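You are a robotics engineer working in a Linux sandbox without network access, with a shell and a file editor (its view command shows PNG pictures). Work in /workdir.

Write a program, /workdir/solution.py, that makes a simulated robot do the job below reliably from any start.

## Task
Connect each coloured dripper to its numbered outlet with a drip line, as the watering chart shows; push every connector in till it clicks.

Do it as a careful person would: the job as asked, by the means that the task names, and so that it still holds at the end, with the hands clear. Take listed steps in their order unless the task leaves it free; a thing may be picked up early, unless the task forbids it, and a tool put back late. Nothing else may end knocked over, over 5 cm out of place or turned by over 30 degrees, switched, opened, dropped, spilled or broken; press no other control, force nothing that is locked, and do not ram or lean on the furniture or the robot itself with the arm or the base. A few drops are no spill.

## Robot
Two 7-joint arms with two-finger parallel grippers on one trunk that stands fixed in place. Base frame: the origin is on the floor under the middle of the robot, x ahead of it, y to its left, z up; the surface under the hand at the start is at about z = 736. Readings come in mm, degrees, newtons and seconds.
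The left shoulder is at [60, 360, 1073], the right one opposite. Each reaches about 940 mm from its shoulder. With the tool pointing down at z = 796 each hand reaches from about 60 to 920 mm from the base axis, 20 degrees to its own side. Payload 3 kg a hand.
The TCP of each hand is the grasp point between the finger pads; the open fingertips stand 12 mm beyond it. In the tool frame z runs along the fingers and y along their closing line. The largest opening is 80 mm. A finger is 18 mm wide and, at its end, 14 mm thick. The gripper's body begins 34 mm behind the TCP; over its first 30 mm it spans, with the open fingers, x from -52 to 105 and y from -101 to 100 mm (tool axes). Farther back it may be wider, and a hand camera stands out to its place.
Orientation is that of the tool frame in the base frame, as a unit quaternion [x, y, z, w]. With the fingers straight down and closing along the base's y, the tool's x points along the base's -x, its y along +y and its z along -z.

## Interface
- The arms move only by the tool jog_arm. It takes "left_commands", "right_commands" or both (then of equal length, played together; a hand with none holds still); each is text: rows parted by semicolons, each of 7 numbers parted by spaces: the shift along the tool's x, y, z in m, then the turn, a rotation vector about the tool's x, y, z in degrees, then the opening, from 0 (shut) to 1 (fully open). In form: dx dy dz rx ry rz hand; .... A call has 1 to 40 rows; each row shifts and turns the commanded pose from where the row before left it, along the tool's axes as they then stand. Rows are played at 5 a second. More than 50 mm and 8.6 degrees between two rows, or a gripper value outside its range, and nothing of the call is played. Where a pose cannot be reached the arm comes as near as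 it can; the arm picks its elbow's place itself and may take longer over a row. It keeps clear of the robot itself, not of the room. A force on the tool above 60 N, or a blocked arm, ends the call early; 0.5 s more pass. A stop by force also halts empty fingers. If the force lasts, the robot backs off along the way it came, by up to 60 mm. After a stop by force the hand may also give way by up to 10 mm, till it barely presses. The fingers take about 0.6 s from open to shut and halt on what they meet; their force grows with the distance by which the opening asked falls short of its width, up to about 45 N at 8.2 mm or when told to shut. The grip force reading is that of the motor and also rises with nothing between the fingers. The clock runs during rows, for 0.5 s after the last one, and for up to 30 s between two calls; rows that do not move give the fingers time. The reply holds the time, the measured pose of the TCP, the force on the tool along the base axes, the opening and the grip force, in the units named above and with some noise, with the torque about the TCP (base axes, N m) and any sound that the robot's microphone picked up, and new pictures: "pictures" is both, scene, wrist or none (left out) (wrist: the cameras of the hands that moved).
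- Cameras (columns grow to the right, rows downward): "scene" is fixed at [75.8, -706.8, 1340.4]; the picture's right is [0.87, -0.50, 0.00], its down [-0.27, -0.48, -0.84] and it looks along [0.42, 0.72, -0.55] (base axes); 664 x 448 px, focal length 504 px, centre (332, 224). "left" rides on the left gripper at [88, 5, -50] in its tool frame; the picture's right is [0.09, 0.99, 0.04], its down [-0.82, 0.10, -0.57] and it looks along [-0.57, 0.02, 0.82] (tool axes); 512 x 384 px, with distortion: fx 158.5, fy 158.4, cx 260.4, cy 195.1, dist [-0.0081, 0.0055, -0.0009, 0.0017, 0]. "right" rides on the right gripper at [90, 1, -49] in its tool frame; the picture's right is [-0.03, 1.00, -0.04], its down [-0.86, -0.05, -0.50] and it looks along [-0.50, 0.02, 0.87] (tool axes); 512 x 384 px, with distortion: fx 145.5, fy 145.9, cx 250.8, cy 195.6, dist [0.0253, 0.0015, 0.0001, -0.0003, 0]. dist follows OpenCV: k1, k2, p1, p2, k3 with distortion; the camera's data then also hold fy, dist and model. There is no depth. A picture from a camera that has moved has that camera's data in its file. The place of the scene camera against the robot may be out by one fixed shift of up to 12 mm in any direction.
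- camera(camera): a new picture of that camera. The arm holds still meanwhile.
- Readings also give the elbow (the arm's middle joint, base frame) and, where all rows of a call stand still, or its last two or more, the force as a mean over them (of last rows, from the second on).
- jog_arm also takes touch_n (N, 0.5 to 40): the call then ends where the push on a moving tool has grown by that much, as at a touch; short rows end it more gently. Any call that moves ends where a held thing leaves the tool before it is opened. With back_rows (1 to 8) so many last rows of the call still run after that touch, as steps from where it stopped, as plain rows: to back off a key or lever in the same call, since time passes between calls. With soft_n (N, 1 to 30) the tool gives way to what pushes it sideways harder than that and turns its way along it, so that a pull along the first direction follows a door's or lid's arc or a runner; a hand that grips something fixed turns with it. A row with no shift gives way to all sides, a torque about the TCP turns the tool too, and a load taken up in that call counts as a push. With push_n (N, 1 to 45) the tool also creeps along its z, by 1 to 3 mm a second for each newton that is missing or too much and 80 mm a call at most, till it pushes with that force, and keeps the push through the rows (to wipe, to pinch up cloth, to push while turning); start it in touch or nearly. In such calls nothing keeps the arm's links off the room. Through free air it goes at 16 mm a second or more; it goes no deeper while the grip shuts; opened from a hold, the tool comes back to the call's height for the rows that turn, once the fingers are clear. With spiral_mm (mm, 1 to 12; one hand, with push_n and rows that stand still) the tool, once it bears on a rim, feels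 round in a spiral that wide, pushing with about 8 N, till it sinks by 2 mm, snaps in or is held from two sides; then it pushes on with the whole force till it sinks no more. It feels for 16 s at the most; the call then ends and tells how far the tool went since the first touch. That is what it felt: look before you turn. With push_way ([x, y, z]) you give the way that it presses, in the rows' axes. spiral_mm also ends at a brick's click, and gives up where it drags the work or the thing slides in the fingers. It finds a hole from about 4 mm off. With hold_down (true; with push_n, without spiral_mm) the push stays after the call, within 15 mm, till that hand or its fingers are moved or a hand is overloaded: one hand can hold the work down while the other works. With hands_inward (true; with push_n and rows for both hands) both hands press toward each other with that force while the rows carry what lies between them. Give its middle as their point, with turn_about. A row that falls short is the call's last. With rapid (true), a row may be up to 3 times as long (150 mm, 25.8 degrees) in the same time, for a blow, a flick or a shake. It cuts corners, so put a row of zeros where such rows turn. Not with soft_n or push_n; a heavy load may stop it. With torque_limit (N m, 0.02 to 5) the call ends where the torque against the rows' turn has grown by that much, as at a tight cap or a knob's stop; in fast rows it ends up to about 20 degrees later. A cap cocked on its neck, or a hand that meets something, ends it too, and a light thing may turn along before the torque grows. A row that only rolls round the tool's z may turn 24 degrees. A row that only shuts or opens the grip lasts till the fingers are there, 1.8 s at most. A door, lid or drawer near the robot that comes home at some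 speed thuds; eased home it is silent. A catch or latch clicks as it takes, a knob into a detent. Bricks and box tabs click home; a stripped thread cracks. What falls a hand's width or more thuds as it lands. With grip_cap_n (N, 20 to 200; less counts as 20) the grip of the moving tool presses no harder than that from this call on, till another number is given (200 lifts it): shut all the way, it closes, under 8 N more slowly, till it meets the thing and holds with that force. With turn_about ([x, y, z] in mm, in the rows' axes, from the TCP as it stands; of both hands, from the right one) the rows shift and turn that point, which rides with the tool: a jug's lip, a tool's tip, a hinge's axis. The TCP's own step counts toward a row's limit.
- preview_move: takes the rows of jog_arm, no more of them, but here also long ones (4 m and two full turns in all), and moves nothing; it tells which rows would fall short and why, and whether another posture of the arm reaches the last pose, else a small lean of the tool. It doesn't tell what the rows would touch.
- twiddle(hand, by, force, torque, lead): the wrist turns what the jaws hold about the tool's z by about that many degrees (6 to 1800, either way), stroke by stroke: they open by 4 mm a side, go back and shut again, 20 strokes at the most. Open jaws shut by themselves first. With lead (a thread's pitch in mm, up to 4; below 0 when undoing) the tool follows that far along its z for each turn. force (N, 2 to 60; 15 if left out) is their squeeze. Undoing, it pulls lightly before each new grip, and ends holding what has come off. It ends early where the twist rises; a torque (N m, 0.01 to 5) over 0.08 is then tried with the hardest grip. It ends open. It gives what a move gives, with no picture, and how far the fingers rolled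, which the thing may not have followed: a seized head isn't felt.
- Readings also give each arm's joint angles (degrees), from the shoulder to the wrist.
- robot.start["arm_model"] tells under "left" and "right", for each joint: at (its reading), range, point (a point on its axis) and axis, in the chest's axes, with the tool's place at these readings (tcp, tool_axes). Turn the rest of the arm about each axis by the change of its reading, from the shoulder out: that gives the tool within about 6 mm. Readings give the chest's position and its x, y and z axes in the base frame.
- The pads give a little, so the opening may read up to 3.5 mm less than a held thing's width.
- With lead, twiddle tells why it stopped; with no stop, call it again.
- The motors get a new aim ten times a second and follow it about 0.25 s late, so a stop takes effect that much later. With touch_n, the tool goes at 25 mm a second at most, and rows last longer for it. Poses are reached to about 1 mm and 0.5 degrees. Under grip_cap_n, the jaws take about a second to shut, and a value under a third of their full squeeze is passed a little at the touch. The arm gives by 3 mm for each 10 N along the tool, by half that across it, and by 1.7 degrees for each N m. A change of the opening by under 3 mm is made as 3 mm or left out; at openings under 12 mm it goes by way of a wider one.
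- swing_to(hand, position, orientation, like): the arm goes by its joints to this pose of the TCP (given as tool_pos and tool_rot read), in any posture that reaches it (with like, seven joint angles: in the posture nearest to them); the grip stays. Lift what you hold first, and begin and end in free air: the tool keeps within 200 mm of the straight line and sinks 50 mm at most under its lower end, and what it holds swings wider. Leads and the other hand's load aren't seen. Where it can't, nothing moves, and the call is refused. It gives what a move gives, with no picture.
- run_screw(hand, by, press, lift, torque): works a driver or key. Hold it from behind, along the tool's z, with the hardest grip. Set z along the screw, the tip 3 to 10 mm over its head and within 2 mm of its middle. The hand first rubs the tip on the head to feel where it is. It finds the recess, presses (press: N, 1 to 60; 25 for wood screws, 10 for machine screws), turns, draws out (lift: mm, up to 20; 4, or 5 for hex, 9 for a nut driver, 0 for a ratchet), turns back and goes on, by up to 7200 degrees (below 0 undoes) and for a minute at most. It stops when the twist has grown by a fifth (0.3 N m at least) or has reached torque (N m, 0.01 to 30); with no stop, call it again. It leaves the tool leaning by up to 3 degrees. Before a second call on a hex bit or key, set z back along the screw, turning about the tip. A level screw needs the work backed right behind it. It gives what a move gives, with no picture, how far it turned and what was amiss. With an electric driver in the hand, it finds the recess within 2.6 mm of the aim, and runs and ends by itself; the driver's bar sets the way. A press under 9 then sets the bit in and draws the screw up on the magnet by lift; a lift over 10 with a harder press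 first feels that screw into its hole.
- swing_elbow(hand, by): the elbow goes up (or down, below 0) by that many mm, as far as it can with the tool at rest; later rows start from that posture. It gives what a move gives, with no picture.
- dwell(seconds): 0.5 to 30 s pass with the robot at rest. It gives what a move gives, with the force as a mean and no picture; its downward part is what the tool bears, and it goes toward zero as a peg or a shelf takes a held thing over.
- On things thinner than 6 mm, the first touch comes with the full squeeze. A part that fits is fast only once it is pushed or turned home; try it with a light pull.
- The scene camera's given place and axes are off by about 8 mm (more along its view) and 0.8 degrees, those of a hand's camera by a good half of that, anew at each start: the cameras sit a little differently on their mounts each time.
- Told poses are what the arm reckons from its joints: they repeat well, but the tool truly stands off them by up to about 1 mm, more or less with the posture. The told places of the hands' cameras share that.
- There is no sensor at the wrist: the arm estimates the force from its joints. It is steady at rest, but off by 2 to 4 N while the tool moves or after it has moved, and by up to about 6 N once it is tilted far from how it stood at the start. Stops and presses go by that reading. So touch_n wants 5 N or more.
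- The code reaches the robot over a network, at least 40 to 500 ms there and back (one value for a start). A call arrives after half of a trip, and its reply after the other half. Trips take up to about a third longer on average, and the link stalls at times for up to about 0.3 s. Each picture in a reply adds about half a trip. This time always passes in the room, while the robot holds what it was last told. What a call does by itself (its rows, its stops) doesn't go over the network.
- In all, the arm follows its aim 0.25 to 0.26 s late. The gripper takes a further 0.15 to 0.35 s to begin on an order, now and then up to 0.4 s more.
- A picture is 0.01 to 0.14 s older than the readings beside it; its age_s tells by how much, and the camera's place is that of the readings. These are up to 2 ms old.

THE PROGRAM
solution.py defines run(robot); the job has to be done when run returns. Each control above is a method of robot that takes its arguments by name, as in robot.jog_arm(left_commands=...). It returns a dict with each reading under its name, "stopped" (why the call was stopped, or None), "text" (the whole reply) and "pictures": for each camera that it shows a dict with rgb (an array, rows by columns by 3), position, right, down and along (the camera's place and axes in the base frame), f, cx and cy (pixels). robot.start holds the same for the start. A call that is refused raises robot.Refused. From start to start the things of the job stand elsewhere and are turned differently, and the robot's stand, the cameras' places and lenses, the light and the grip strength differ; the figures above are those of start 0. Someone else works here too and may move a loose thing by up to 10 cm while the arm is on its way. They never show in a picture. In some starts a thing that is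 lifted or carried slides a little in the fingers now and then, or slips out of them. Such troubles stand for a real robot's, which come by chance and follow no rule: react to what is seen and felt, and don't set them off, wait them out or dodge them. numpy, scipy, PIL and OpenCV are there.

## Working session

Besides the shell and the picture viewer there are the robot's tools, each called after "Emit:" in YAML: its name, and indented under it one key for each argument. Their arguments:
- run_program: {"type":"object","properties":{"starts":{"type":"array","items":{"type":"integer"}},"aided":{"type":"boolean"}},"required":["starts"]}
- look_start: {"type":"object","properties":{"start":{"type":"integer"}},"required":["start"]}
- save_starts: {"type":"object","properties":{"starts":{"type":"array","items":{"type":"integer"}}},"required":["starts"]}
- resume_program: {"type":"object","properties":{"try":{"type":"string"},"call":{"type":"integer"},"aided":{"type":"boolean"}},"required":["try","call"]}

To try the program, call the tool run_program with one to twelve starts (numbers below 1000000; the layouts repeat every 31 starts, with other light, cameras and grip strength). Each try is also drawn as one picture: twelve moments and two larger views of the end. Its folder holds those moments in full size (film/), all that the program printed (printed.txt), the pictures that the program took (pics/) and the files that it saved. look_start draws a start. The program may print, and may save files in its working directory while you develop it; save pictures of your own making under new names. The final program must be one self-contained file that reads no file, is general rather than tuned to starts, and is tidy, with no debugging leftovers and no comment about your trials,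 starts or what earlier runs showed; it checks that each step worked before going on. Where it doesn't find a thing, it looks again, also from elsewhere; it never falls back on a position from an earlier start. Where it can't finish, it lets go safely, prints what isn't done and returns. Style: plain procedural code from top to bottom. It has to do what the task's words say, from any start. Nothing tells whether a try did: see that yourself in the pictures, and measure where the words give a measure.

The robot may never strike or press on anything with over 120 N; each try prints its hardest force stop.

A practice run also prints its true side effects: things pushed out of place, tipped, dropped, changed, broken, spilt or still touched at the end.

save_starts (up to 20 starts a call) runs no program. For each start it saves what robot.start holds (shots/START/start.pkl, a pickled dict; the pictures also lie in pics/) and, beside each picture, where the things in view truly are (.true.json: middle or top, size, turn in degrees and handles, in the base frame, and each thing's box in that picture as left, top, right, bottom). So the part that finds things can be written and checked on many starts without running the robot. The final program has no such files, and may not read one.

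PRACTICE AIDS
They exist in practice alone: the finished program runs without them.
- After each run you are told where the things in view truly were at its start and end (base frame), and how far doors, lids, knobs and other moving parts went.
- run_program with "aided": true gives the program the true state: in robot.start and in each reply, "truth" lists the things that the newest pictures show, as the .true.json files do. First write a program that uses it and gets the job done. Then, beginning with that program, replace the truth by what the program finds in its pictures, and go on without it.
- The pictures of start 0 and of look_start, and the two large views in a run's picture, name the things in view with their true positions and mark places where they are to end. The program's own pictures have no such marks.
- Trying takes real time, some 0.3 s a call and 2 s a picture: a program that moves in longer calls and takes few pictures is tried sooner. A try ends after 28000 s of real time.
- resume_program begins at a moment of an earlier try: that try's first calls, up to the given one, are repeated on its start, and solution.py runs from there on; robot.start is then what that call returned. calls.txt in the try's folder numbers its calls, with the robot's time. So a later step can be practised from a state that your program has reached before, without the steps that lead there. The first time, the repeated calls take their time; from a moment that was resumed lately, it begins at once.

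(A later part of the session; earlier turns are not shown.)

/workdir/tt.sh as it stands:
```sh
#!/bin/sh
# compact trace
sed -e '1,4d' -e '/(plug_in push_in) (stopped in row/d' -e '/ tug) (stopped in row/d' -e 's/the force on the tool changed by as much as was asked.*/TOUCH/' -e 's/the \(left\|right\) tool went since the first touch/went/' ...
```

Emit:
run_program:
  starts: [0,5,9,20,13,19]
  aided: true

```text
start 0: the program ran to its end; ended at 1268 s after 429 calls; force stops 0; side effects: drip line4 b is still touched; picture: runs/014_start0/film.png
truly, at the start (base frame, mm): drip line middle [349.0, 41.0, 737.0]; line connector middle [338.0, 303.0, 744.0], turned -8.0 degrees; line connector middle [400.0, -221.0, 744.0], turned -178.0 degrees; drip line middle [430.0, -89.0, 738.0]; line connector middle [382.0, 171.0, 744.0], turned -1.0 degrees; line connector middle [405.0, -347.0, 744.0], turned 158.0 degrees; drip line middle [546.0, -66.0, 738.0]; line connector middle [569.0, 202.0, 744.0], turned -4.0 degrees; line connector middle [538.0, -336.0, 744.0], turned -178.0 degrees; drip line middle [493.0, -152.0, 740.0]; line connector middle [465.0, 110.0, 744.0], turned 21.0 degrees; line connector middle [480.0, -418.0, 744.0], turned -170.0 degrees; drip line middle [526.0, 3.0, 742.0]; line connector middle [504.0, 253.0, 744.0], turned 30.0 degrees; line connector middle [499.0, -250.0, 744.0], turned -6.0 degrees; potted aster middle [710.0, 249.0, 824.0], turned -108.0 degrees
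truly, at the end (base frame, mm): drip line middle [476.0, 167.0, 752.0]; line connector middle [588.0, 348.0, 776.0], turned -89.0 degrees; line connector middle [590.0, 3.0, 776.0], turned -93.0 degrees; drip line middle [472.0, 79.0, 753.0]; line connector middle [588.0, 248.0, 776.0], turned -88.0 degrees; line connector middle [590.0, -77.0, 776.0], turned -92.0 degrees; drip line middle [547.0, -66.0, 739.0]; line connector middle [569.0, 202.0, 744.0], turned -4.0 degrees; line connector middle [538.0, -336.0, 744.0], turned 180.0 degrees; drip line middle [461.0, 11.0, 753.0]; line connector middle [589.0, 148.0, 776.0], turned -88.0 degrees; line connector middle [591.0, -117.0, 776.0], turned -89.0 degrees; drip line middle [417.0, -395.0, 777.0]; line connector middle [391.0, -138.0, 744.0], turned 10.0 degrees; line connector middle [494.0, -607.0, 864.0], turned 49.0 degrees; baby pumpkin middle [481.0, -767.0, 755.0], turned -90.0 degrees
white: the fingers did not get down beside the connector
white: a connector is out of reach
white: a connector is out of reach
white: a connector is out of reach
white: the other end of the line cannot be taken
Cannot go on: debug: too many mishaps
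Not connected: green, white

start 5: the program ran to its end; ended at 1539 s after 699 calls; force stops 0; side effects: none; picture: runs/014_start5/film.png
truly, at the start (base frame, mm): drip line middle [373.0, 94.0, 740.0]; line connector middle [368.0, 363.0, 746.0], turned 5.0 degrees; line connector middle [388.0, -175.0, 746.0], turned -167.0 degrees; drip line middle [485.0, -128.0, 741.0]; line connector middle [459.0, 140.0, 746.0], turned -4.0 degrees; line connector middle [504.0, -393.0, 746.0], turned 161.0 degrees; drip line middle [485.0, 149.0, 742.0]; line connector middle [463.0, -110.0, 747.0], turned 164.0 degrees; drip line middle [498.0, -37.0, 743.0]; line connector middle [534.0, 229.0, 746.0], turned -180.0 degrees; line connector middle [463.0, -303.0, 746.0], turned -14.0 degrees; drip line middle [523.0, 48.0, 740.0]; line connector middle [539.0, 312.0, 746.0], turned 161.0 degrees; line connector middle [526.0, -221.0, 746.0], turned 1.0 degrees; potted aster middle [661.0, 240.0, 826.0], turned -94.0 degrees; potted aster middle [649.0, -342.0, 825.0], turned -86.0 degrees
truly, at the end (base frame, mm): drip line middle [436.0, 169.0, 754.0]; line connector middle [557.0, 341.0, 777.0], turned -87.0 degrees; line connector middle [545.0, -3.0, 778.0], turned -97.0 degrees; drip line middle [414.0, -102.0, 754.0]; line connector middle [545.0, 37.0, 777.0], turned -91.0 degrees; line connector middle [537.0, -228.0, 778.0], turned -93.0 degrees; drip line middle [431.0, 89.0, 752.0]; line connector middle [552.0, 241.0, 777.0], turned -87.0 degrees; line connector middle [541.0, -83.0, 777.0], turned -114.0 degrees; drip line middle [417.0, 6.0, 753.0]; line connector middle [550.0, 142.0, 777.0], turned -91.0 degrees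; drip line middle [458.0, 72.0, 740.0]; line connector middle [468.0, 318.0, 746.0], turned 142.0 degrees; line connector middle [528.0, -187.0, 746.0], turned 16.0 degrees; baby pumpkin middle [404.0, -768.0, 757.0], turned -92.0 degrees; potted aster middle [682.0, 337.0, 825.0], turned -141.0 degrees
green: no loose line can be taken
green: no loose line can be taken
green: no loose line can be taken
green: no loose line can be taken
green: no loose line can be taken
Cannot go on: debug: too many mishaps
Not connected: green, white

start 9: the program ran to its end; ended at 1434 s after 545 calls; force stops 0; side effects: none; picture: runs/014_start9/film.png
truly, at the start (base frame, mm): drip line middle [511.0, 156.0, 737.0]; line connector middle [569.0, 405.0, 742.0], turned -42.0 degrees; line connector middle [572.0, -98.0, 742.0], turned -135.0 degrees; drip line middle [512.0, -28.0, 736.0]; line connector middle [554.0, 230.0, 742.0], turned 10.0 degrees; line connector middle [464.0, -286.0, 742.0], turned -170.0 degrees; drip line middle [618.0, 53.0, 736.0]; line connector middle [624.0, 320.0, 742.0], turned -1.0 degrees; line connector middle [536.0, -192.0, 742.0], turned 140.0 degrees; drip line middle [674.0, -74.0, 736.0]; line connector middle [736.0, 187.0, 742.0], turned -22.0 degrees; line connector middle [627.0, -339.0, 742.0], turned 166.0 degrees; drip line middle [686.0, 80.0, 738.0]; line connector middle [692.0, 350.0, 742.0], turned -1.0 degrees; line connector middle [645.0, -183.0, 742.0], turned 156.0 degrees; potted aster middle [765.0, -254.0, 836.0], turned -90.0 degrees
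truly, at the end (base frame, mm): drip line middle [617.0, 161.0, 749.0]; line connector middle [701.0, -17.0, 773.0], turned -106.0 degrees; drip line middle [597.0, 72.0, 751.0]; line connector middle [742.0, 225.0, 773.0], turned -98.0 degrees; line connector middle [688.0, -96.0, 773.0], turned -111.0 degrees; drip line middle [560.0, -111.0, 754.0]; line connector middle [707.0, 23.0, 773.0], turned -98.0 degrees; line connector middle [663.0, -239.0, 773.0], turned -107.0 degrees; drip line middle [575.0, 7.0, 750.0]; line connector middle [725.0, 126.0, 773.0], turned -99.0 degrees; line connector middle [681.0, -135.0, 774.0], turned -103.0 degrees; drip line middle [545.0, -186.0, 751.0]; line connector middle [694.0, -56.0, 774.0], turned -99.0 degrees; line connector middle [646.0, -337.0, 773.0], turned -118.0 degrees; potted aster middle [863.0, 308.0, 821.0], turned -103.0 degrees; baby pumpkin middle [460.0, -757.0, 752.0], turned -100.0 degrees
green: the fingers did not get down beside the connector
green: the fingers did not get down beside the connector
All five drippers are connected.

start 20: the program ran to its end; ended at 1126 s after 382 calls; force stops 0; side effects: drip line0 b is still touched; picture: runs/014_start20/film.png
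truly, at the start (base frame, mm): drip line middle [285.0, 43.0, 739.0]; line connector middle [288.0, 309.0, 744.0], turned 20.0 degrees; line connector middle [281.0, -221.0, 744.0], turned -155.0 degrees; drip line middle [442.0, -210.0, 761.0]; line connector middle [587.0, -98.0, 798.0], turned 65.0 degrees; line connector middle [405.0, -456.0, 744.0], turned -5.0 degrees; drip line middle [445.0, 112.0, 739.0]; line connector middle [397.0, 378.0, 744.0], turned 8.0 degrees; line connector middle [472.0, -155.0, 744.0], turned 178.0 degrees; drip line middle [406.0, -115.0, 740.0]; line connector middle [345.0, 146.0, 744.0], turned 10.0 degrees; line connector middle [472.0, -376.0, 744.0], turned -165.0 degrees; drip line middle [460.0, 57.0, 741.0]; line connector middle [474.0, 325.0, 744.0], turned -2.0 degrees; line connector middle [387.0, -195.0, 745.0], turned 152.0 degrees; potted aster middle [603.0, -247.0, 838.0], turned -113.0 degrees
truly, at the end (base frame, mm): drip line middle [310.0, -317.0, 773.0]; line connector middle [275.0, -57.0, 744.0], turned 13.0 degrees; line connector middle [389.0, -544.0, 862.0], turned -136.0 degrees; drip line middle [368.0, 47.0, 752.0]; line connector middle [482.0, 217.0, 776.0], turned 90.0 degrees; line connector middle [486.0, -108.0, 775.0], turned 91.0 degrees; drip line middle [443.0, 106.0, 738.0]; line connector middle [398.0, 372.0, 744.0], turned 9.0 degrees; line connector middle [475.0, -162.0, 744.0], turned -171.0 degrees; drip line middle [392.0, -106.0, 739.0]; line connector middle [336.0, 153.0, 744.0], turned 18.0 degrees; line connector middle [359.0, -367.0, 746.0], turned 168.0 degrees; drip line middle [370.0, 151.0, 752.0]; line connector middle [485.0, -28.0, 775.0], turned -90.0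 degrees; baby pumpkin middle [380.0, -799.0, 756.0], turned -89.0 degrees; potted aster middle [600.0, -363.0, 823.0], turned -103.0 degrees
blue: a connector is out of reach
blue: a connector is out of reach
blue: a connector is out of reach
blue: a connector is out of reach
blue: a connector is out of reach
Cannot go on: debug: too many mishaps
Not connected: green, blue, white

start 13: the program ran to its end; ended at 1767 s after 591 calls; force stops 0; side effects: drip line3 b is still touched; picture: runs/014_start13/film.png
truly, at the start (base frame, mm): drip line middle [356.0, 192.0, 738.0]; line connector middle [368.0, 462.0, 744.0], turned -3.0 degrees; line connector middle [330.0, -77.0, 744.0], turned 173.0 degrees; drip line middle [334.0, 47.0, 739.0]; line connector middle [337.0, 312.0, 744.0], turned 164.0 degrees; line connector middle [368.0, -220.0, 744.0], turned 2.0 degrees; drip line middle [395.0, 88.0, 738.0]; line connector middle [399.0, 350.0, 744.0], turned -13.0 degrees; line connector middle [498.0, -149.0, 744.0], turned -142.0 degrees; drip line middle [552.0, -79.0, 739.0]; line connector middle [499.0, 181.0, 744.0], turned 25.0 degrees; line connector middle [667.0, -305.0, 744.0], turned -118.0 degrees; drip line middle [485.0, 41.0, 738.0]; line connector middle [426.0, 305.0, 744.0], turned 13.0 degrees; line connector middle [539.0, -224.0, 744.0], turned -169.0 degrees; potted aster middle [623.0, 334.0, 824.0], turned -93.0 degrees
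truly, at the end (base frame, mm): drip line middle [424.0, 129.0, 753.0]; line connector middle [512.0, 315.0, 776.0], turned -79.0 degrees; line connector middle [568.0, -5.0, 776.0], turned -86.0 degrees; drip line middle [416.0, 214.0, 751.0]; line connector middle [495.0, 413.0, 776.0], turned -79.0 degrees; line connector middle [554.0, 74.0, 776.0], turned 103.0 degrees; drip line middle [445.0, -49.0, 753.0]; line connector middle [547.0, 113.0, 776.0], turned -79.0 degrees; line connector middle [593.0, -148.0, 776.0], turned -80.0 degrees; drip line middle [506.0, -467.0, 781.0]; line connector middle [438.0, -215.0, 745.0], turned 0.0 degrees; line connector middle [623.0, -679.0, 865.0], turned -119.0 degrees; drip line middle [427.0, 55.0, 752.0]; line connector middle [529.0, 217.0, 776.0], turned -79.0 degrees; line connector middle [575.0, -45.0, 776.0], turned -83.0 degrees; baby pumpkin middle [575.0, -704.0, 756.0], turned -80.0 degrees
red: a connector is out of reach
red: the other end of the line cannot be taken
red: a connector is out of reach
green: a connector is out of reach
green: a connector is out of reach
Cannot go on: debug: too many mishaps
Not connected: green

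start 19: the program ran to its end; ended at 1552 s after 537 calls; force stops 0; side effects: drip line4 b is still touched; picture: runs/014_start19/film.png
truly, at the start (base frame, mm): drip line middle [305.0, 144.0, 737.0]; line connector middle [278.0, 405.0, 742.0], turned -14.0 degrees; line connector middle [372.0, -116.0, 742.0], turned -171.0 degrees; drip line middle [388.0, 1.0, 737.0]; line connector middle [344.0, 268.0, 742.0], turned 10.0 degrees; line connector middle [426.0, -267.0, 742.0], turned -172.0 degrees; drip line middle [389.0, 219.0, 737.0]; line connector middle [304.0, 467.0, 742.0], turned 42.0 degrees; line connector middle [423.0, -47.0, 742.0], turned -170.0 degrees; drip line middle [434.0, 40.0, 737.0]; line connector middle [419.0, 309.0, 742.0], turned -172.0 degrees; line connector middle [432.0, -230.0, 742.0], turned 3.0 degrees; drip line middle [482.0, 128.0, 737.0]; line connector middle [479.0, 393.0, 742.0], turned 24.0 degrees; line connector middle [522.0, -132.0, 742.0], turned -152.0 degrees; potted aster middle [614.0, 395.0, 822.0], turned -73.0 degrees
truly, at the end (base frame, mm): drip line middle [398.0, 271.0, 750.0]; line connector middle [474.0, 469.0, 774.0], turned -77.0 degrees; line connector middle [541.0, 130.0, 774.0], turned -84.0 degrees; drip line middle [409.0, 184.0, 752.0]; line connector middle [493.0, 371.0, 774.0], turned -78.0 degrees; line connector middle [556.0, 52.0, 774.0], turned -79.0 degrees; drip line middle [412.0, 110.0, 749.0]; line connector middle [512.0, 273.0, 774.0], turned -78.0 degrees; line connector middle [559.0, 12.0, 772.0], turned -112.0 degrees; drip line middle [433.0, 9.0, 752.0]; line connector middle [533.0, 170.0, 774.0], turned -78.0 degrees;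 line connector middle [584.0, -90.0, 774.0], turned -79.0 degrees; drip line middle [469.0, -384.0, 771.0]; line connector middle [405.0, -130.0, 742.0], turned 23.0 degrees; line connector middle [583.0, -595.0, 863.0], turned -149.0 degrees; baby pumpkin middle [579.0, -647.0, 752.0], turned -79.0 degrees
red: a connector is out of reach
green: a connector is out of reach
green: a connector is out of reach
green: a connector is out of reach
green: a connector is out of reach
Cannot go on: debug: too many mishaps
Not connected: green, blue
```

```bash
cd /workdir; for s in 0 20 13 19; do echo "== $s"; ./tt.sh runs/014_start$s 170 | grep -E "OOR|MISH|unwound|laid|=====|pressed" | sed -e 's/(1 is at the shoulder)//' -e 's/ t[0-9.]* / /' -e 's/hand OOR: row [0-9]* (row [0-9]*://' | awk '!seen[substr($0,index($0," "),50)]++'; done
```

```text
== 0
#26 ===== red
#55 laid right [ 133. -14. -152. 142. -6. 10. 26.]
#85 pressed [ 2.2 -0.1 -3.4] [-2.6 0.2 -0.3] 7.40
#109 unwound right [ 6. -22. -2. 135. -1. 67. 4.]
#110 ===== yellow
#139 laid right [ 102. -10. -128. 153. -2. 6. 15.]
#186 unwound right [ 6. -22. -2. 135. -1. 67. 3.]
#187 ===== blue
#216 laid right [ 98. -9. -122. 155. -5. 6. 21.]
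#263 unwound right [ 6. -22. -3. 135. -1. 67. 3.]
#264 ===== white
#293 laid right [ 133. -9. -161. 147. 26. 12. -12.]
#300 .. (take grasp) (left  joint 2, 7 at its end ; short by 6.0 mm and 1.0 d)
#300 MISHAP white the fingers did not get down beside the connector
#328 laid right [ 132. -20. -163. 130. 10. 17. -2.]
#330 .. (look_down look_from) (left  the arm is stretched; short by 11.0 mm and 0.0 degrees))
#333 .. (take grasp) (left  joint 7 at its end ; short by 4.0 mm and 6.0 de)
#333 MISHAP white a connector is out of reach
#361 laid right [ 117. -10. -147. 147. 16. 10. -5.]
#394 laid right [ 132. -20. -163. 130. 11. 17. -2.]
#427 laid right [ 114. -10. -145. 147. 15. 10. -5.]
#429 MISHAP white the other end of the line cannot be taken
== 20
#26 ===== red
#55 laid right [ 34. -4. -55. 162. 33. 6. -13.]
#100 ===== yellow
#142 laid right [-130. 9. 98. 162. 4. 5. 3.]
#189 unwound right [ -4. -42. 2. 150. 1. 72. -4.]
#190 ===== blue
#245 laid right [-119. 11. 79. 157. 1. 8. -2.]
#250 .. (take grasp) (left  joint 7 at its end ; short by 4.0 mm and 6.0 de)
#250 MISHAP blue a connector is out of reach
#278 laid right [ 12. -5. -48. 162. 15. 12. -10.]
#283 .. (take grasp) (left  the arm would meet the robot's body; short by 6.0 mm and 8.0 degrees))
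#311 laid right [-25. 5. -15. 150. 43. 17. -39.]
#316 .. (take grasp) (left  the arm would meet the other arm; short by 5.0 mm and 7.0 degrees))
#344 laid right [ 100. -10. -145. 146. 23. 16. -28.]
#377 laid right [ 110. 8. -136. 163. 20. 20. -4.]
== 13
#26 ===== red
#55 laid right [-53. 24. 25. 127. 2. 20. -2.]
#60 .. (take grasp) (left  joint 7 at its end ; short by 4.0 mm and 6.0 de)
#60 MISHAP red a connector is out of reach
#88 laid right [ 3. 14. 0. 141. 12. 9. 23.]
#116 MISHAP red the other end of the line cannot be taken
#144 laid right [-13. 24. -12. 122. 34. 25. -23.]
#149 .. (take grasp) (left  joint 2, 7 at its end ; short by 2.0 mm and 4.0)
#177 laid right [-15. 15. -4. 137. 32. 16. -17.]
#222 ===== yellow
#251 laid right [ -7. 17. -14. 133. 38. 20. -23.]
#296 ===== blue
#357 laid right [ 119. -17. -143. 140. -3. 13. 7.]
#404 unwound right [ 20. -17. -9. 130. -3. 67. 2.]
#405 ===== white
#453 laid right [ -1. 26. -20. 120. 40. 26. -22.]
#498 ===== green
#553 laid right [ -9. 23. -20. 124. 42. 27. -32.]
#558 MISHAP green a connector is out of reach
#586 laid right [-27. 28. -3. 115. 27. 28. -21.]
#588 .. (look_down look_from) (left  the arm is stretched; short by 5.0 mm and 0.0 degrees))
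== 19
#23 unwound left [ -1. -41. 0. 149. -0. 71. 10.]
#29 ===== red
#58 laid right [ 129. -33. -155. 112. -6. 25. 4.]
#61 .. (look_down look_from) (left  joint 4 at its end ; short by 37.0 mm and 8.0 deg)
#63 .. (take grasp) (left  joint 4 at its end ; short by 6.0 mm and 6.0 degr)
#63 MISHAP red a connector is out of reach
#64 .. (park withdraw) (left  joint 4 at its end ; short by 21.0 mm and 0.0 deg)
#67 .. (lay_down park) (left  joint 4 at its end ; short by 37.0 mm and 1.0 deg)
#69 .. (park unwind) (left  joint 4 at its end ; short by 37.0 mm and 1.0 deg)
#70 unwound left [ -1. -41. -0. 149. -0. 71. 10.]
#94 laid right [ 43. 7. -33. 154. 35. 6. 6.]
#139 ===== yellow
#168 laid right [ 50. 7. -39. 153. 40. 6. 3.]
#213 ===== blue
#242 laid right [ 122. -12. -132. 150. -22. 7. 40.]
#286 pressed [ 2. 0.2 -2.1] [-4.1 -2.8 1.5] 7.00
#293 pressed [ 1.7 -0.3 2.4] [-4.6 -3.5 4.8] 0.00
#303 unwound right [ 36. -16. -18. 129. -5. 67. 10.]
#304 ===== white
#333 laid right [ 13. 13. -24. 141. 45. 16. -22.]
#378 ===== green
#433 laid right [ 4. 21. -35. 124. 52. 32. -43.]
#435 .. (look_down look_from) (left  the arm is stretched; short by 21.0 mm and 0.0 degrees))
#438 .. (take grasp) (left  joint 7 at its end ; short by 4.0 mm and 6.0 de)
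#438 MISHAP green a connector is out of reach
#466 laid right [ 133. -26. -158. 122. 3. 20. -0.]
#499 laid right [ 128. -31. -154. 114. -4. 24. 2.]
#532 laid right [ 124. -21. -151. 133. 2. 16. -1.]
```

```bash
cd /workdir && python3 calls.py runs/014_start0 41 55 j | grep " r " | sed -e 's/err.*F \[[^]]*\]//' -e 's/  */ /g' -e 's/\.[0-9]*//g' | cut -c1-120;  python3 calls.py runs/014_start0 93 100 j | grep " r " | sed -e 's/err.*F \[[^]]*\]//' -e 's/  */ /g' -e 's/\.[0-9]*//g' | tail -3; ./tt.sh runs/014_start5 | sed -n '/===== white/,$p' | grep -vE "parked|down|shut" | head -40; ./tt.sh runs/014_start19 | sed -n '/^#27[4-9]/,/===== white/p' | head -16
```

```text
41 87 raise_elbow r 0 t [-124 -183 79] [-35 0 0] o 14 [ 59 17 -35 147 28 21 34]
42 96 carry r 14 t13 [ -76 -173 261] [-0 31 0] o 14 [ 66 -16 -52 149 -64 20 69]
43 97 raise_elbow r 0 t [ -76 -173 261] [-0 31 0] o 14 [ 54 -13 -40 150 -59 17 65]
44 107 carry r 16 t13 [-91 -37 436] [ 0 48 0 ] o 14 [ 57 -22 -19 137 -64 38 80]
45 108 raise_elbow r 0 t [-91 -37 436] [ 0 48 0 ] o 14 [ 57 -22 -19 137 -64 38 80]
46 117 carry r 16 t13 [-91 99 606] [ 0 48 0] o 14 [ 63 -7 -10 100 -44 60 66]
47 118 raise_elbow r 0 t [-91 99 606 ] [ 0 48 0] o 14 [ 63 -7 -10 100 -44 60 66]
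48 121 carry r 4 t13 [-78 68 606] [ 0 48 0 ] o 14 [ 61 -10 -12 104 -45 57 64]
49 122 raise_elbow r 0 t [-78 68 606] [ 0 48 0 ] o 14 [ 61 -10 -12 104 -45 57 64]
50 127 lay_out r 25 t [-67 -67 469] [-6 48 7] o 14 [ 56 -23 -22 135 -60 38 82]
51 128 raise_elbow r 0 t [-67 -67 469] [-6 48 7] o 14 [ 56 -23 -22 135 -60 38 82]
52 135 lay_out r 28 t [ -46 -270 310] [-21 34 15 ] o 14 [ 46 -20 -46 150 -63 14 80]
53 136 raise_elbow r 0 t [ -46 -270 310] [-21 34 15 ] o 14 [ 35 -18 -36 151 -55 10 74]
54 142 lay_out r 28 t [ -42 -476 136] [-39 12 10] o 14 [ 117 -18 -139 142 -25 11 40]
55 143 raise_elbow r 0 t [ -42 -475 137] [-40 12 10] o 14 [ 133 -14 -152 142 -6 10 26]
98 273 push_in r 10 t [-16 39 47] [ 1 12 -1] o 14 STOP [ 161 -66 -118 106 -87 58 82]
99 275 push_in r 10 t10 [-16 39 47] [ 1 12 -1] o 14 STOP [ 161 -66 -118 106 -87 58 82]
100 277 set_fingers r 2 t [-16 39 47] [ 1 12 -1] o 24 [ 161 -66 -118 106 -87 58 82]
#296 t739.9 ===== white
#301 t748.3 survey right ([ -22 -179 7 -87 88] [ -54 -330 7 -67 90])
#301 t748.3 ranked ((-48 None -178) (-156 None -330))
#301 t748.3 rake right [ -22.3 -179. 6.9] -87.49 at -38.56 -137.02 room -22.00
#314 t774.6 survey right ([ -22 -179 7 -87 89] [ -54 -330 7 -67 90])
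#314 t774.6 ranked ((-198 None -178) (-156 None -329))
#314 t774.6 rake right [ -53.9 -329.9 7. ] -66.90 at -48.80 -294.88 room 8.00
#327 t803.2 survey right ([ -22 -179 7 -87 88] [-134 -335 7 -90 89])
#327 t803.2 ranked ((-198 None -178) (162 15 -335))
#330 t812.6 grasp right [-133.8 -335. 6.9 -89.5 -2.8 91.5] crowded 0 pitch 15 (TRUE [ 0.4 -1.1 -0. ])
#337 t826.4 spot [-215. -84.9 4. ] room 45.28 worth 43.30
#351 t885.7 laid right [-120. 9. 82. 158. 4. 8. 1.]
#353 t890.3 survey left ([-202 -87 8 84 89])
#353 t890.3 ranked ((-63 15 -87))
#356 t897.1 grasp left [-203.3 -87.6 7.9 82.3 -0.4 90.1] crowded 0 pitch 15 (TRUE [-0.7 -0. -1.1])
#365 t918.5 tug left True 495.64 ([-0.1 -3.9 0.7] [0.7 3.1 1.1])
#370 t935.0 in hand left [ 0.1 0.2 -0. ] -0.15 -0.48 0.91 14.60 (TRUE [-0.2 -0.3 -0.7])
#373 t944.2 .. (plug_in push_in) (went: [11.6, -0.3, 0.7] heard: snap stopped in row 10 (left hand): it sank and bears again, or is held from two sides
#374 t946.2 pushed [-5.8 80. 38.6] [-4.5 -0.7 1.1] pulled [-0.9 0.1 -0.2] [-2.4 -0.8 1.3] True
#377 t951.5 seen in 1 [-0.1 0. -0.1] 0.88 (TRUE [-0.6 -0.2 -0.4])
#384 t965.8 in hand right [ 0.1 -0.1 0.9] -0.21 -0.32 0.93 14.90 (TRUE [ 1.4 -0.8 -1.7])
#387 t974.7 .. (plug_in push_in) (went: [14.3, -0.6, 1.0] heard: snap stopped in row 10 (right hand): it sank and bears again, or is held from two sides
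#388 t976.6 pushed [ -5.9 -184.7 38.9] [-3.9 -0.6 4.8] pulled [-0. -0.1 -0.1] [0.1 1.2 2. ] True
#391 t982.1 seen in white [-3.3 0.2 0. ] 0.63 (TRUE [ 4.7 -0.8 -0.2])
#395 t991.7 .. (make_sure press_home) (stopped in row 16 (right hand): TOUCH
#395 t991.7 pressed [-0.1 -0.3 -0.6] [-2.4 -1. 0. ] 5.20
#398 t996.7 seen in white [-3.6 -0.2 0. ] 0.62 (TRUE [ 5. -0.5 -0.2])
#402 t1006.2 .. (make_sure press_home) (stopped in row 15 (right hand): TOUCH
#402 t1006.2 pressed [-0.2 -0.2 0.1] [-3.1 -2.4 3.3] 5.20
#405 t1011.8 seen in white [-2.9 -0.2 0. ] 0.63 (TRUE [ 4.3 -0.5 -0.2])
#410 t1019.5 ===== green
#415 t1027.1 survey right ([ -22 -179 7 -88 85])
#415 t1027.1 ranked ((-23 None -178))
#415 t1027.1 rake right [ -22.3 -178.9 7.1] -87.67 at -38.52 -136.90 room -22.00
#428 t1053.3 survey right ([ -22 -179 7 -88 85])
#428 t1053.3 ranked ((-173 None -178))
#428 t1053.3 rake right [ -22.4 -178.8 7.2] -87.94 at -38.65 -140.90 room -22.00
#441 t1078.8 survey right ([ -22 -179 7 -87 86])
#441 t1078.8 ranked ((-453 None -178))
#441 t1078.8 rake right [ -22.3 -178.9 7.3] -87.36 at -38.49 -140.94 room -22.00
#275 t789.7 in hand right [ 0.1 0.5 -0.1] 0.14 0.08 0.90 14.20 (TRUE [ 1.8 1.1 -1.6])
#278 t811.0 .. (plug_in push_in) (went: [2.7, 0.2, 0.4])
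#279 t812.2 pushed [-19.6 -80.7 39.7] [-5.4 7.3 -8.4] pulled [-0. -0.1 0. ] [ 0.8 0. -0.4] True
#282 t817.6 seen in 5 [-5.8 -0. -0. ] 0.87 (TRUE [ 0. 0.4 -1.5])
#286 t828.2 .. (make_sure press_home) (stopped in row 21 (right hand): TOUCH
#286 t828.2 pressed [ 2. 0.2 -2.1] [-4.1 -2.8 1.5] 7.00
#289 t833.6 seen in 5 [-4.9 -0.1 -0. ] 0.88 (TRUE [ 0.3 1.2 -2.5])
#293 t844.0 .. (make_sure press_home) (stopped in row 19 (right hand): TOUCH
#293 t844.0 pressed [ 1.7 -0.3 2.4] [-4.6 -3.5 4.8] 0.00
#296 t849.9 seen in 5 [-5.2 0.2 -0. ] 0.88 (TRUE [ 0.5 1. -2.5])
#301 t860.4 parked right [ 141. -10. -153. 131. -7. 40. -19.]
#303 t867.4 unwound right [ 36. -16. -18. 129. -5. 67. 10.]
#304 t870.1 ===== white
```

```bash
cd /workdir && grep -h "seen in" runs/014_*/trace.txt | sed -e 's/.*seen in//' -e 's/  */ /g' | python3 -c "
import sys,re,collections
d=collections.defaultdict(list)
for l in sys.stdin:
    p=l.split()[0]; v=[float(x) for x in re.findall(r'-?\d+\.\d*',l)]
    d[p].append('%.1f/%.1f/%.2f'%(v[0],v[0]+v[4] if len(v)>4 else 99,v[3]))
for p in d: print(p,' '.join(d[p]))
"; grep -h "went since" runs/014_*/trace.txt | sed -e 's/.*touch: //' -e 's/stopped.*//' | tr '\n' ' ' | sed 's/heard: snap/S/g; s/, / /g'
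```

```text
red 1.2/-3.2/0.74 2.6/0.8/0.75 0.6/0.5/0.84 -0.1/-0.9/0.87 -0.7/-0.7/0.87 1.3/-0.3/0.80 1.6/0.6/0.80 0.7/0.6/0.79
2 0.5/0.4/0.83 -1.2/0.3/0.86 -0.2/0.2/0.84 -1.8/-0.7/0.86 0.1/0.8/0.85 0.2/0.0/0.72 0.9/0.0/0.80
yellow -0.2/0.2/0.83 0.4/0.3/0.80 -1.9/-1.0/0.78 -1.0/-0.9/0.84 -0.1/-0.5/0.84 0.4/0.1/0.85 -0.4/0.2/0.84
4 0.5/-0.1/0.82 -0.8/0.6/0.88 -0.4/0.0/0.84 -2.5/-0.7/0.84 -0.0/0.9/0.83 -0.9/-0.7/0.75 -0.9/0.3/0.76
blue -0.6/0.5/0.79 -1.8/0.1/0.78 -1.0/-1.0/0.85 -1.6/0.2/0.84 -0.7/-0.1/0.83 -1.8/-0.2/0.85
5 0.4/0.6/0.78 -0.9/0.8/0.88 -5.8/-5.8/0.87 -4.9/-4.6/0.88 -5.2/-4.7/0.88 0.4/0.4/0.86 0.8/-0.1/0.75 0.7/-0.1/0.74
1 -1.1/0.2/0.87 -1.1/-0.1/0.85 -0.1/-0.7/0.88 1.9/-0.6/0.78 -0.7/-0.8/0.84
white 0.1/0.7/0.87 0.2/0.5/0.84 -3.3/1.4/0.63 -3.6/1.4/0.62 -2.9/1.4/0.63 -0.1/-0.5/0.88 -0.6/-0.6/0.87
3 1.6/-0.4/0.76 -0.2/-0.5/0.75
green -2.3/-1.0/0.84 -2.4/-1.0/0.85
[7.0 0.4 2.7]  [9.0 -0.4 1.0] S  [8.5 0.4 1.0] S  [9.3 -0.1 0.9] S  [9.0 -0.5 1.2] S  [9.1 -0.5 1.5] S  [9.0 1.6 0.9] S  [9.0 1.6 0.8] S  [9.1 1.7 0.7] S  [10.3 1.5 0.6] S  [9.2 1.5 0.7] S  [9.7 1.3 0.5] S  [11.5 1.9 -1.2] S  [9.1 1.1 1.0] S  [9.3 1.5 0.6] S  [9.2 1.1 1.4] S  [10.7 2.7 -0.8] S  [9.8 1.7 2.0] S  [11.0 2.5 -1.1] S  [2.7 0.2 0.4]) [11.0 2.8 -0.3] S  [9.1 1.6 1.2] S  [12.5 -0.3 1.2] S  [6.3 0.4 1.2] S  [9.1 -0.1 1.3] S  [10.3 -0.1 1.4] S  [11.9 -0.1 0.8] S  [8.3 -0.2 0.4] S  [6.5 -0.2 0.5] S  [7.0 -0.1 1.1] S  [6.4 -0.1 0.4] S  [7.2 -0.1 0.7] S  [11.6 -0.3 0.7] S  [14.3 -0.6 1.0] S  [8.7 -1.9 1.3] S  [11.0 -1.9 -0.1] S  [9.3 -1.3 1.4] S  [9.6 -2.4 2.2] S  [9.6 -1.6 2.2] S  [11.1 -2.6 0.1] S  [9.1 -2.5 1.3] S  [9.0 -1.7 1.2] S  [9.3 -1.4 0.9] S  [8.8 -1.7 1.0] S  
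```

```bash
cd /workdir && wc -l src/*.py && cat src/a_motion.py src/b_camera.py
```

```text
  138 src/a_motion.py
  181 src/b_camera.py
  206 src/c_station.py
  231 src/d_connectors.py
  120 src/e_room.py
  247 src/f_take.py
   95 src/g_plug.py
  198 src/h_line.py
   21 src/z_collect.py
   46 src/zz_debug.py
 1483 total
"""Connect each coloured dripper to its outlet on the watering chart with a drip line.

Places are in mm in the bench frame: the origin lies on the bench top under the middle
outlet, x points into the ports, y runs along their row to the left, and z is up.
A pose is a pair (place, 3 x 3 matrix of the tool's axes).
"""
import itertools
from types import SimpleNamespace

import cv2
import numpy as np
from scipy import ndimage
from scipy.optimize import least_squares
from scipy.spatial.transform import Rotation

HANDS = ("left", "right")
SIDE = {"left": 1, "right": -1}
OTHER = {"left": "right", "right": "left"}
UP = np.array([0.0, 0.0, 1.0])
AHEAD = np.array([1.0, 0.0, 0.0])
WIDE = 80.0                     # largest opening of the fingers
ROUGH_BENCH_HEIGHT = 740.0      # only a first guess: the cameras measure it
HUES = {"red": 0, "yellow": 51, "green": 135, "blue": 222}
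COLOURS = (*HUES, "white")


class Stuck(Exception):
    """The job cannot go on."""


class Mishap(Exception):
    """A step did not work and has to be tried afresh."""


# ---------------------------------------------------------------- moving the hands

def unit(vector):
    return vector / np.linalg.norm(vector, axis=-1, keepdims=True)


def length(vector):
    return np.linalg.norm(vector, axis=-1)


def attitude(yaw=0.0, pitch=0.0, roll=0.0):
    """Tool axes: fingers down, camera on the near side; pitch swings the fingers ahead."""
    turn = Rotation.from_euler("ZXY", [yaw, roll, -pitch], degrees=True)
    return turn.as_matrix() @ np.diag([-1.0, 1.0, -1.0])


def at(x, y, z, yaw=0.0, pitch=0.0, roll=0.0):
    return np.array([x, y, z], float), attitude(yaw, pitch, roll)


def shifted(pose, shift):
    return pose[0] + shift, pose[1]


def read_pose(reading, hand):
    """Measured pose of a tool in the base frame."""
    return (np.array(reading[hand + "_tool_pos"], float),
            Rotation.from_quat(reading[hand + "_tool_rot"]).as_matrix())


def to_bench(job, pose):
    return (pose[0] - job.origin) @ job.axes, job.axes.T @ pose[1]


def tool_pose(job, hand):
    return to_bench(job, read_pose(job.reading, hand))


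def aimed_pose(job, hand):
    return to_bench(job, job.aim[hand])


def force(job, hand):
    return np.array(job.reading[hand + "_wrist_force"], float) @ job.axes


def turn_between(axes, other):
    return np.degrees(Rotation.from_matrix(axes.T @ other).as_rotvec())


def turned(axes, turn):
    return axes @ Rotation.from_rotvec(np.radians(turn)).as_matrix()


def play(job, rows, **options):
    """Play rows (shift in mm, turn in degrees) for each hand and keep track of its aim."""
    commands = {}
    for hand, own in rows.items():
        numbers = [[*(row[:3] / 1000), *row[3:], job.opening[hand] / WIDE] for row in own]
        commands[hand + "_commands"] = "; ".join(" ".join(f"{v:.6f}" for v in n) for n in numbers)
    reply = job.reading = job.robot.jog_arm(**commands, **options)
    job.clicks += "snap" in str(reply.get("heard"))
    cut_short = reply["stopped"] or "out of reach" in reply["text"] or "push_n" in options
    for hand in rows:
        place, axes = job.aim[hand]
        for row in rows[hand]:
            place = place + axes @ row[:3]
            axes = turned(axes, row[3:])
        measured, trust = read_pose(reply, hand), 1.0 if cut_short else 0.5
        job.aim[hand] = (place + trust * (measured[0] - place), turned(axes, trust * turn_between(axes, measured[1])))
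    return reply


def move(job, ways, step=40.0, turn=8.0, look=False, **options):
    """Take each hand through its list of poses; tell whether all of them arrived."""
    rows = {hand: [] for hand in ways}
    here = {hand: aimed_pose(job, hand) for hand in ways}
    for goals in zip(*ways.values()):
        goals = dict(zip(ways, goals))
        legs = {h: (goals[h][0] - here[h][0], turn_between(here[h][1], goals[h][1])) for h in ways}
        count = int(max(max(length(s) / step, length(t) / turn) for s, t in legs.values())) + 1
        for hand, (shift, rotation) in legs.items():
            for k in range(count):
                rows[hand].append(np.r_[shift @ turned(here[hand][1], rotation * k / count), rotation] / count)
        here = goals
    for own in rows.values():
        own.append(np.zeros(6))
    total = len(own)
    for first in range(0, total, 40):
        if look and first + 40 >= total:
            options["pictures"] = "wrist"
        reply = play(job, {hand: own[first:first + 40] for hand, own in rows.items()}, **options)
        if reply["stopped"] or "out of reach" in reply["text"]:
            break
    return not reply["stopped"] and all(
        length(tool_pose(job, h)[0] - here[h][0]) < 6
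        and length(turn_between(tool_pose(job, h)[1], here[h][1])) < 3 for h in ways)


def set_fingers(job, hand, opening, **options):
    job.opening[hand] = opening
    play(job, {hand: [np.zeros(6)] * 2}, **options)


# ---------------------------------------------------------------- the hands' cameras

def new_view(job, hand, picture):
    """Wrap a picture with its lens data and its corrected place in the bench frame."""
    lens = np.array([[picture["f"], 0, picture["cx"]],
                     [0, picture.get("fy", picture["f"]), picture["cy"]], [0, 0, 1]], float)
    told = (np.array(picture["position"], float),
            np.stack([picture["right"], picture["down"], picture["along"]], 1))
    view = SimpleNamespace(hand=hand, rgb=np.asarray(picture["rgb"], np.float32) / 255, lens=lens,
                           dist=np.array(picture.get("dist", np.zeros(5)), float), told=told,
                           tool=read_pose(job.reading, hand), opening=job.reading[hand + "_opening"])
    height, width = view.rgb.shape[:2]
    corners = sight_lines(view, list(itertools.product((0, width), (0, height))))
    view.field = min(length(corners[:, :2]).max() ** 2, 6)
    place_view(job, view)
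    view.clear = clear_of_fingers(job, view)
    return view


def place_view(job, view):
    mount = job.mount[view.hand]
    eye, axes = to_bench(job, view.told)
    view.eye = eye + axes @ mount[:3]
    view.axes = turned(axes, mount[3:])


def snap(job, hand):
    """The view of a hand's camera now, from the last reply if that brought one."""
    picture = (job.reading.get("pictures") or {}).pop(hand, None)
    return new_view(job, hand, picture or job.robot.camera(camera=hand)["pictures"][hand])


def look_from(job, poses):
    move(job, {hand: [pose] for hand, pose in poses.items()}, look=True)
    return [snap(job, hand) for hand in poses]


def project(view, points):
    """Pixels of these points; those outside the lens's field land far off the picture."""
    local = (np.asarray(points, float) - view.eye) @ view.axes
    depth = np.maximum(local[..., 2], 1.0)
    x, y = local[..., 0] / depth, local[..., 1] / depth
    k1, k2, p1, p2, k3 = view.dist
    r2 = x * x + y * y
    bulge = 1 + r2 * (k1 + r2 * (k2 + r2 * k3))
    u = np.where(r2 < view.field, x * bulge + 2 * p1 * x * y + p2 * (r2 + 2 * x * x), np.clip(2 * x, -9, 9))
    v = np.where(r2 < view.field, y * bulge + 2 * p2 * x * y + p1 * (r2 + 2 * y * y), np.clip(2 * y, -9, 9))
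    return np.stack([view.lens[0, 0] * u + view.lens[0, 2], view.lens[1, 1] * v + view.lens[1, 2]], -1)


def sight_lines(view, pixels):
    """Directions of these pixels in the camera's own axes."""
    flat = cv2.undistortPointsIter(np.asarray(pixels, float).reshape(-1, 1, 2), view.lens, view.dist,
                                   None, None, (cv2.TERM_CRITERIA_COUNT, 30, 0))[:, 0]
    return np.c_[flat, np.ones(len(flat))]


def meeting_point(eyes, rays):
    """The point nearest to all these rays, and its largest distance from one of them."""
    across = np.eye(3) - unit(rays)[:, :, None] * unit(rays)[:, None, :]
    point = np.linalg.lstsq(across.sum(0), np.einsum("nij,nj->i", across, eyes), rcond=None)[0]
    return point, length(np.einsum("nij,nj->ni", across, point - eyes)).max()


def at_height(view, lines, height):
    """Where sight lines meet the level plane of that height."""
    rays = lines @ view.axes.T
    return view.eye + rays * ((height - view.eye[2]) / np.minimum(rays[:, 2], -1e-3))[:, None]


def sample(view, image, points):
    """The image's values at a grid of points, and which of them are in plain sight."""
    pixels = project(view, points).astype(np.float32)
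    return (cv2.remap(image, pixels, None, cv2.INTER_LINEAR),
            cv2.remap(view.clear, pixels, None, cv2.INTER_NEAREST) > 0)


def grid(xs, ys, zs):
    """Points of a plane: one of the three is a number, the others are ranges."""
    return np.squeeze(np.stack(np.meshgrid(xs, ys, zs, indexing="ij"), -1)).astype(float)


def blur(image, sigma):
    return cv2.GaussianBlur(image, (0, 0), sigma)


def clear_of_fingers(job, view):
    """Mask of the pixels that the camera's own hand does not cover."""
    place, axes = to_bench(job, view.tool)
    half = view.opening / 2
    boxes = [((-14, 14), (side * (half - 7), side * (half + 19)), (-14, 17)) for side in (1, -1)]
    boxes += [((-15, 15), (side * (half - 5), side * (half + 31)), (-34, -12)) for side in (1, -1)]
    boxes.append(((-20, 22), (-101, 101), (-50, -30)))
    mask = np.zeros(view.rgb.shape[:2], np.uint8)
    mask[3:-3, 3:-3] = 1
    for box in boxes:
        corners = project(view, place + np.array(list(itertools.product(*box))) @ axes.T)
        cv2.fillConvexPoly(mask, cv2.convexHull(corners.astype(np.int32)), 0)
    return mask


def balance_white(job, views, bench_points):
    """Take each camera's colour cast from the grey bench top."""
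    for hand in HANDS:
        seen = [sample(v, v.rgb, bench_points) for v in views if v.hand == hand]
        grey = np.median(np.concatenate([colours[ok] for colours, ok in seen]), 0)
        job.gain[hand] = grey.mean() / grey


def hsv_of(job, view):
    return cv2.cvtColor(blur(view.rgb, 0.6) * job.gain[view.hand], cv2.COLOR_RGB2HSV)


def hue_gap(hue, other):
    return np.abs((hue - other + 180) % 360 - 180)


def colour_blobs(job, view):
    """Patches in the drippers' colours, as (name, middle pixel, number of pixels)."""
    hsv = hsv_of(job, view)
    blobs = []
    for name, hue in HUES.items():
        spread = 13 if name in ("red", "yellow") else 28
        mask = (hue_gap(hsv[..., 0], hue) < spread) & (hsv[..., 2] > 0.12)
        mask &= hsv[..., 1] > (0.53 if name == "red" else 0.45)
        count, _, stats, middles = cv2.connectedComponentsWithStats(mask.astype(np.uint8))
        blobs += [(name, middles[k], stats[k, 4]) for k in range(1, count) if stats[k, 4] > 12]
    return blobs


def match_grain(views, points, search):
    """Pair up patches of the bench's grain between views, as (view, view, lines, lines)."""
    half, reach = 20, 20 + search
    flats = []
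    for view in views:
        grey, ok = sample(view, np.log(view.rgb.mean(2) + 0.02), points)
        grain = np.clip(blur(grey, 1.5) - blur(grey, 7), -0.04, 0.04)
        flats.append((view, grain, cv2.erode(ok.astype(np.uint8), np.ones((2 * half + 9,) * 2))))
    spots = list(itertools.product(*(range(reach, n - reach, 28) for n in points.shape[:2])))
    matches = []
    for (one, grain, ok), (two, grain_two, ok_two) in itertools.combinations(flats, 2):
        pairs = []
        for r, c in spots:
            if not (ok[r, c] and ok_two[r, c]):
                continue
            score = cv2.matchTemplate(grain_two[r - reach:r + reach + 1, c - reach:c + reach + 1],
                                      grain[r - half:r + half + 1, c - half:c + half + 1],
                                      cv2.TM_CCOEFF_NORMED)
            i, j = np.unravel_index(score.argmax(), score.shape)
            if score[i, j] > 0.6 and 0 < min(i, j) and max(i, j) < 2 * search:
                fine = [(s[0] - s[2]) / (2 * (s[0] + s[2] - 2 * s[1]) - 1e-9)
                        for s in (score[i - 1:i + 2, j], score[i, j - 1:j + 2])]
                pairs.append((points[r, c], points[r, c] + [i + fine[0] - search, j + fine[1] - search, 0]))
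        if pairs:
            first, second = zip(*pairs)
            matches.append((one, two, sight_lines(one, project(one, first)),
                            sight_lines(two, project(two, second))))
    return matches


def fit_mount(job, hand, views, middle):
    """Correct a camera's place on its hand so that its views agree; give the bench's height."""
    def mismatch(values):
        job.mount[hand] = values[:6]
        for view in views:
            place_view(job, view)
        gaps = [at_height(one, a, values[6]) - at_height(two, b, values[6]) for one, two, a, b in matches]
        return np.concatenate(gaps)[:, :2].ravel()

    values = np.zeros(7)
    for search in (28, 8, 3):
        points = grid(np.arange(-250 - search, -5 + search), middle + np.arange(-300, 300), values[6])
        matches = match_grain(views, points, search)
        if not matches:
            return None
        values = least_squares(mismatch, values, loss="cauchy", f_scale=search / 8).x
        gaps = np.abs(mismatch(values))
    trace("mount", hand, values, len(gaps), np.median(gaps))
    return values[6] if len(gaps) > 300 and np.median(gaps) < 0.7 else None
```

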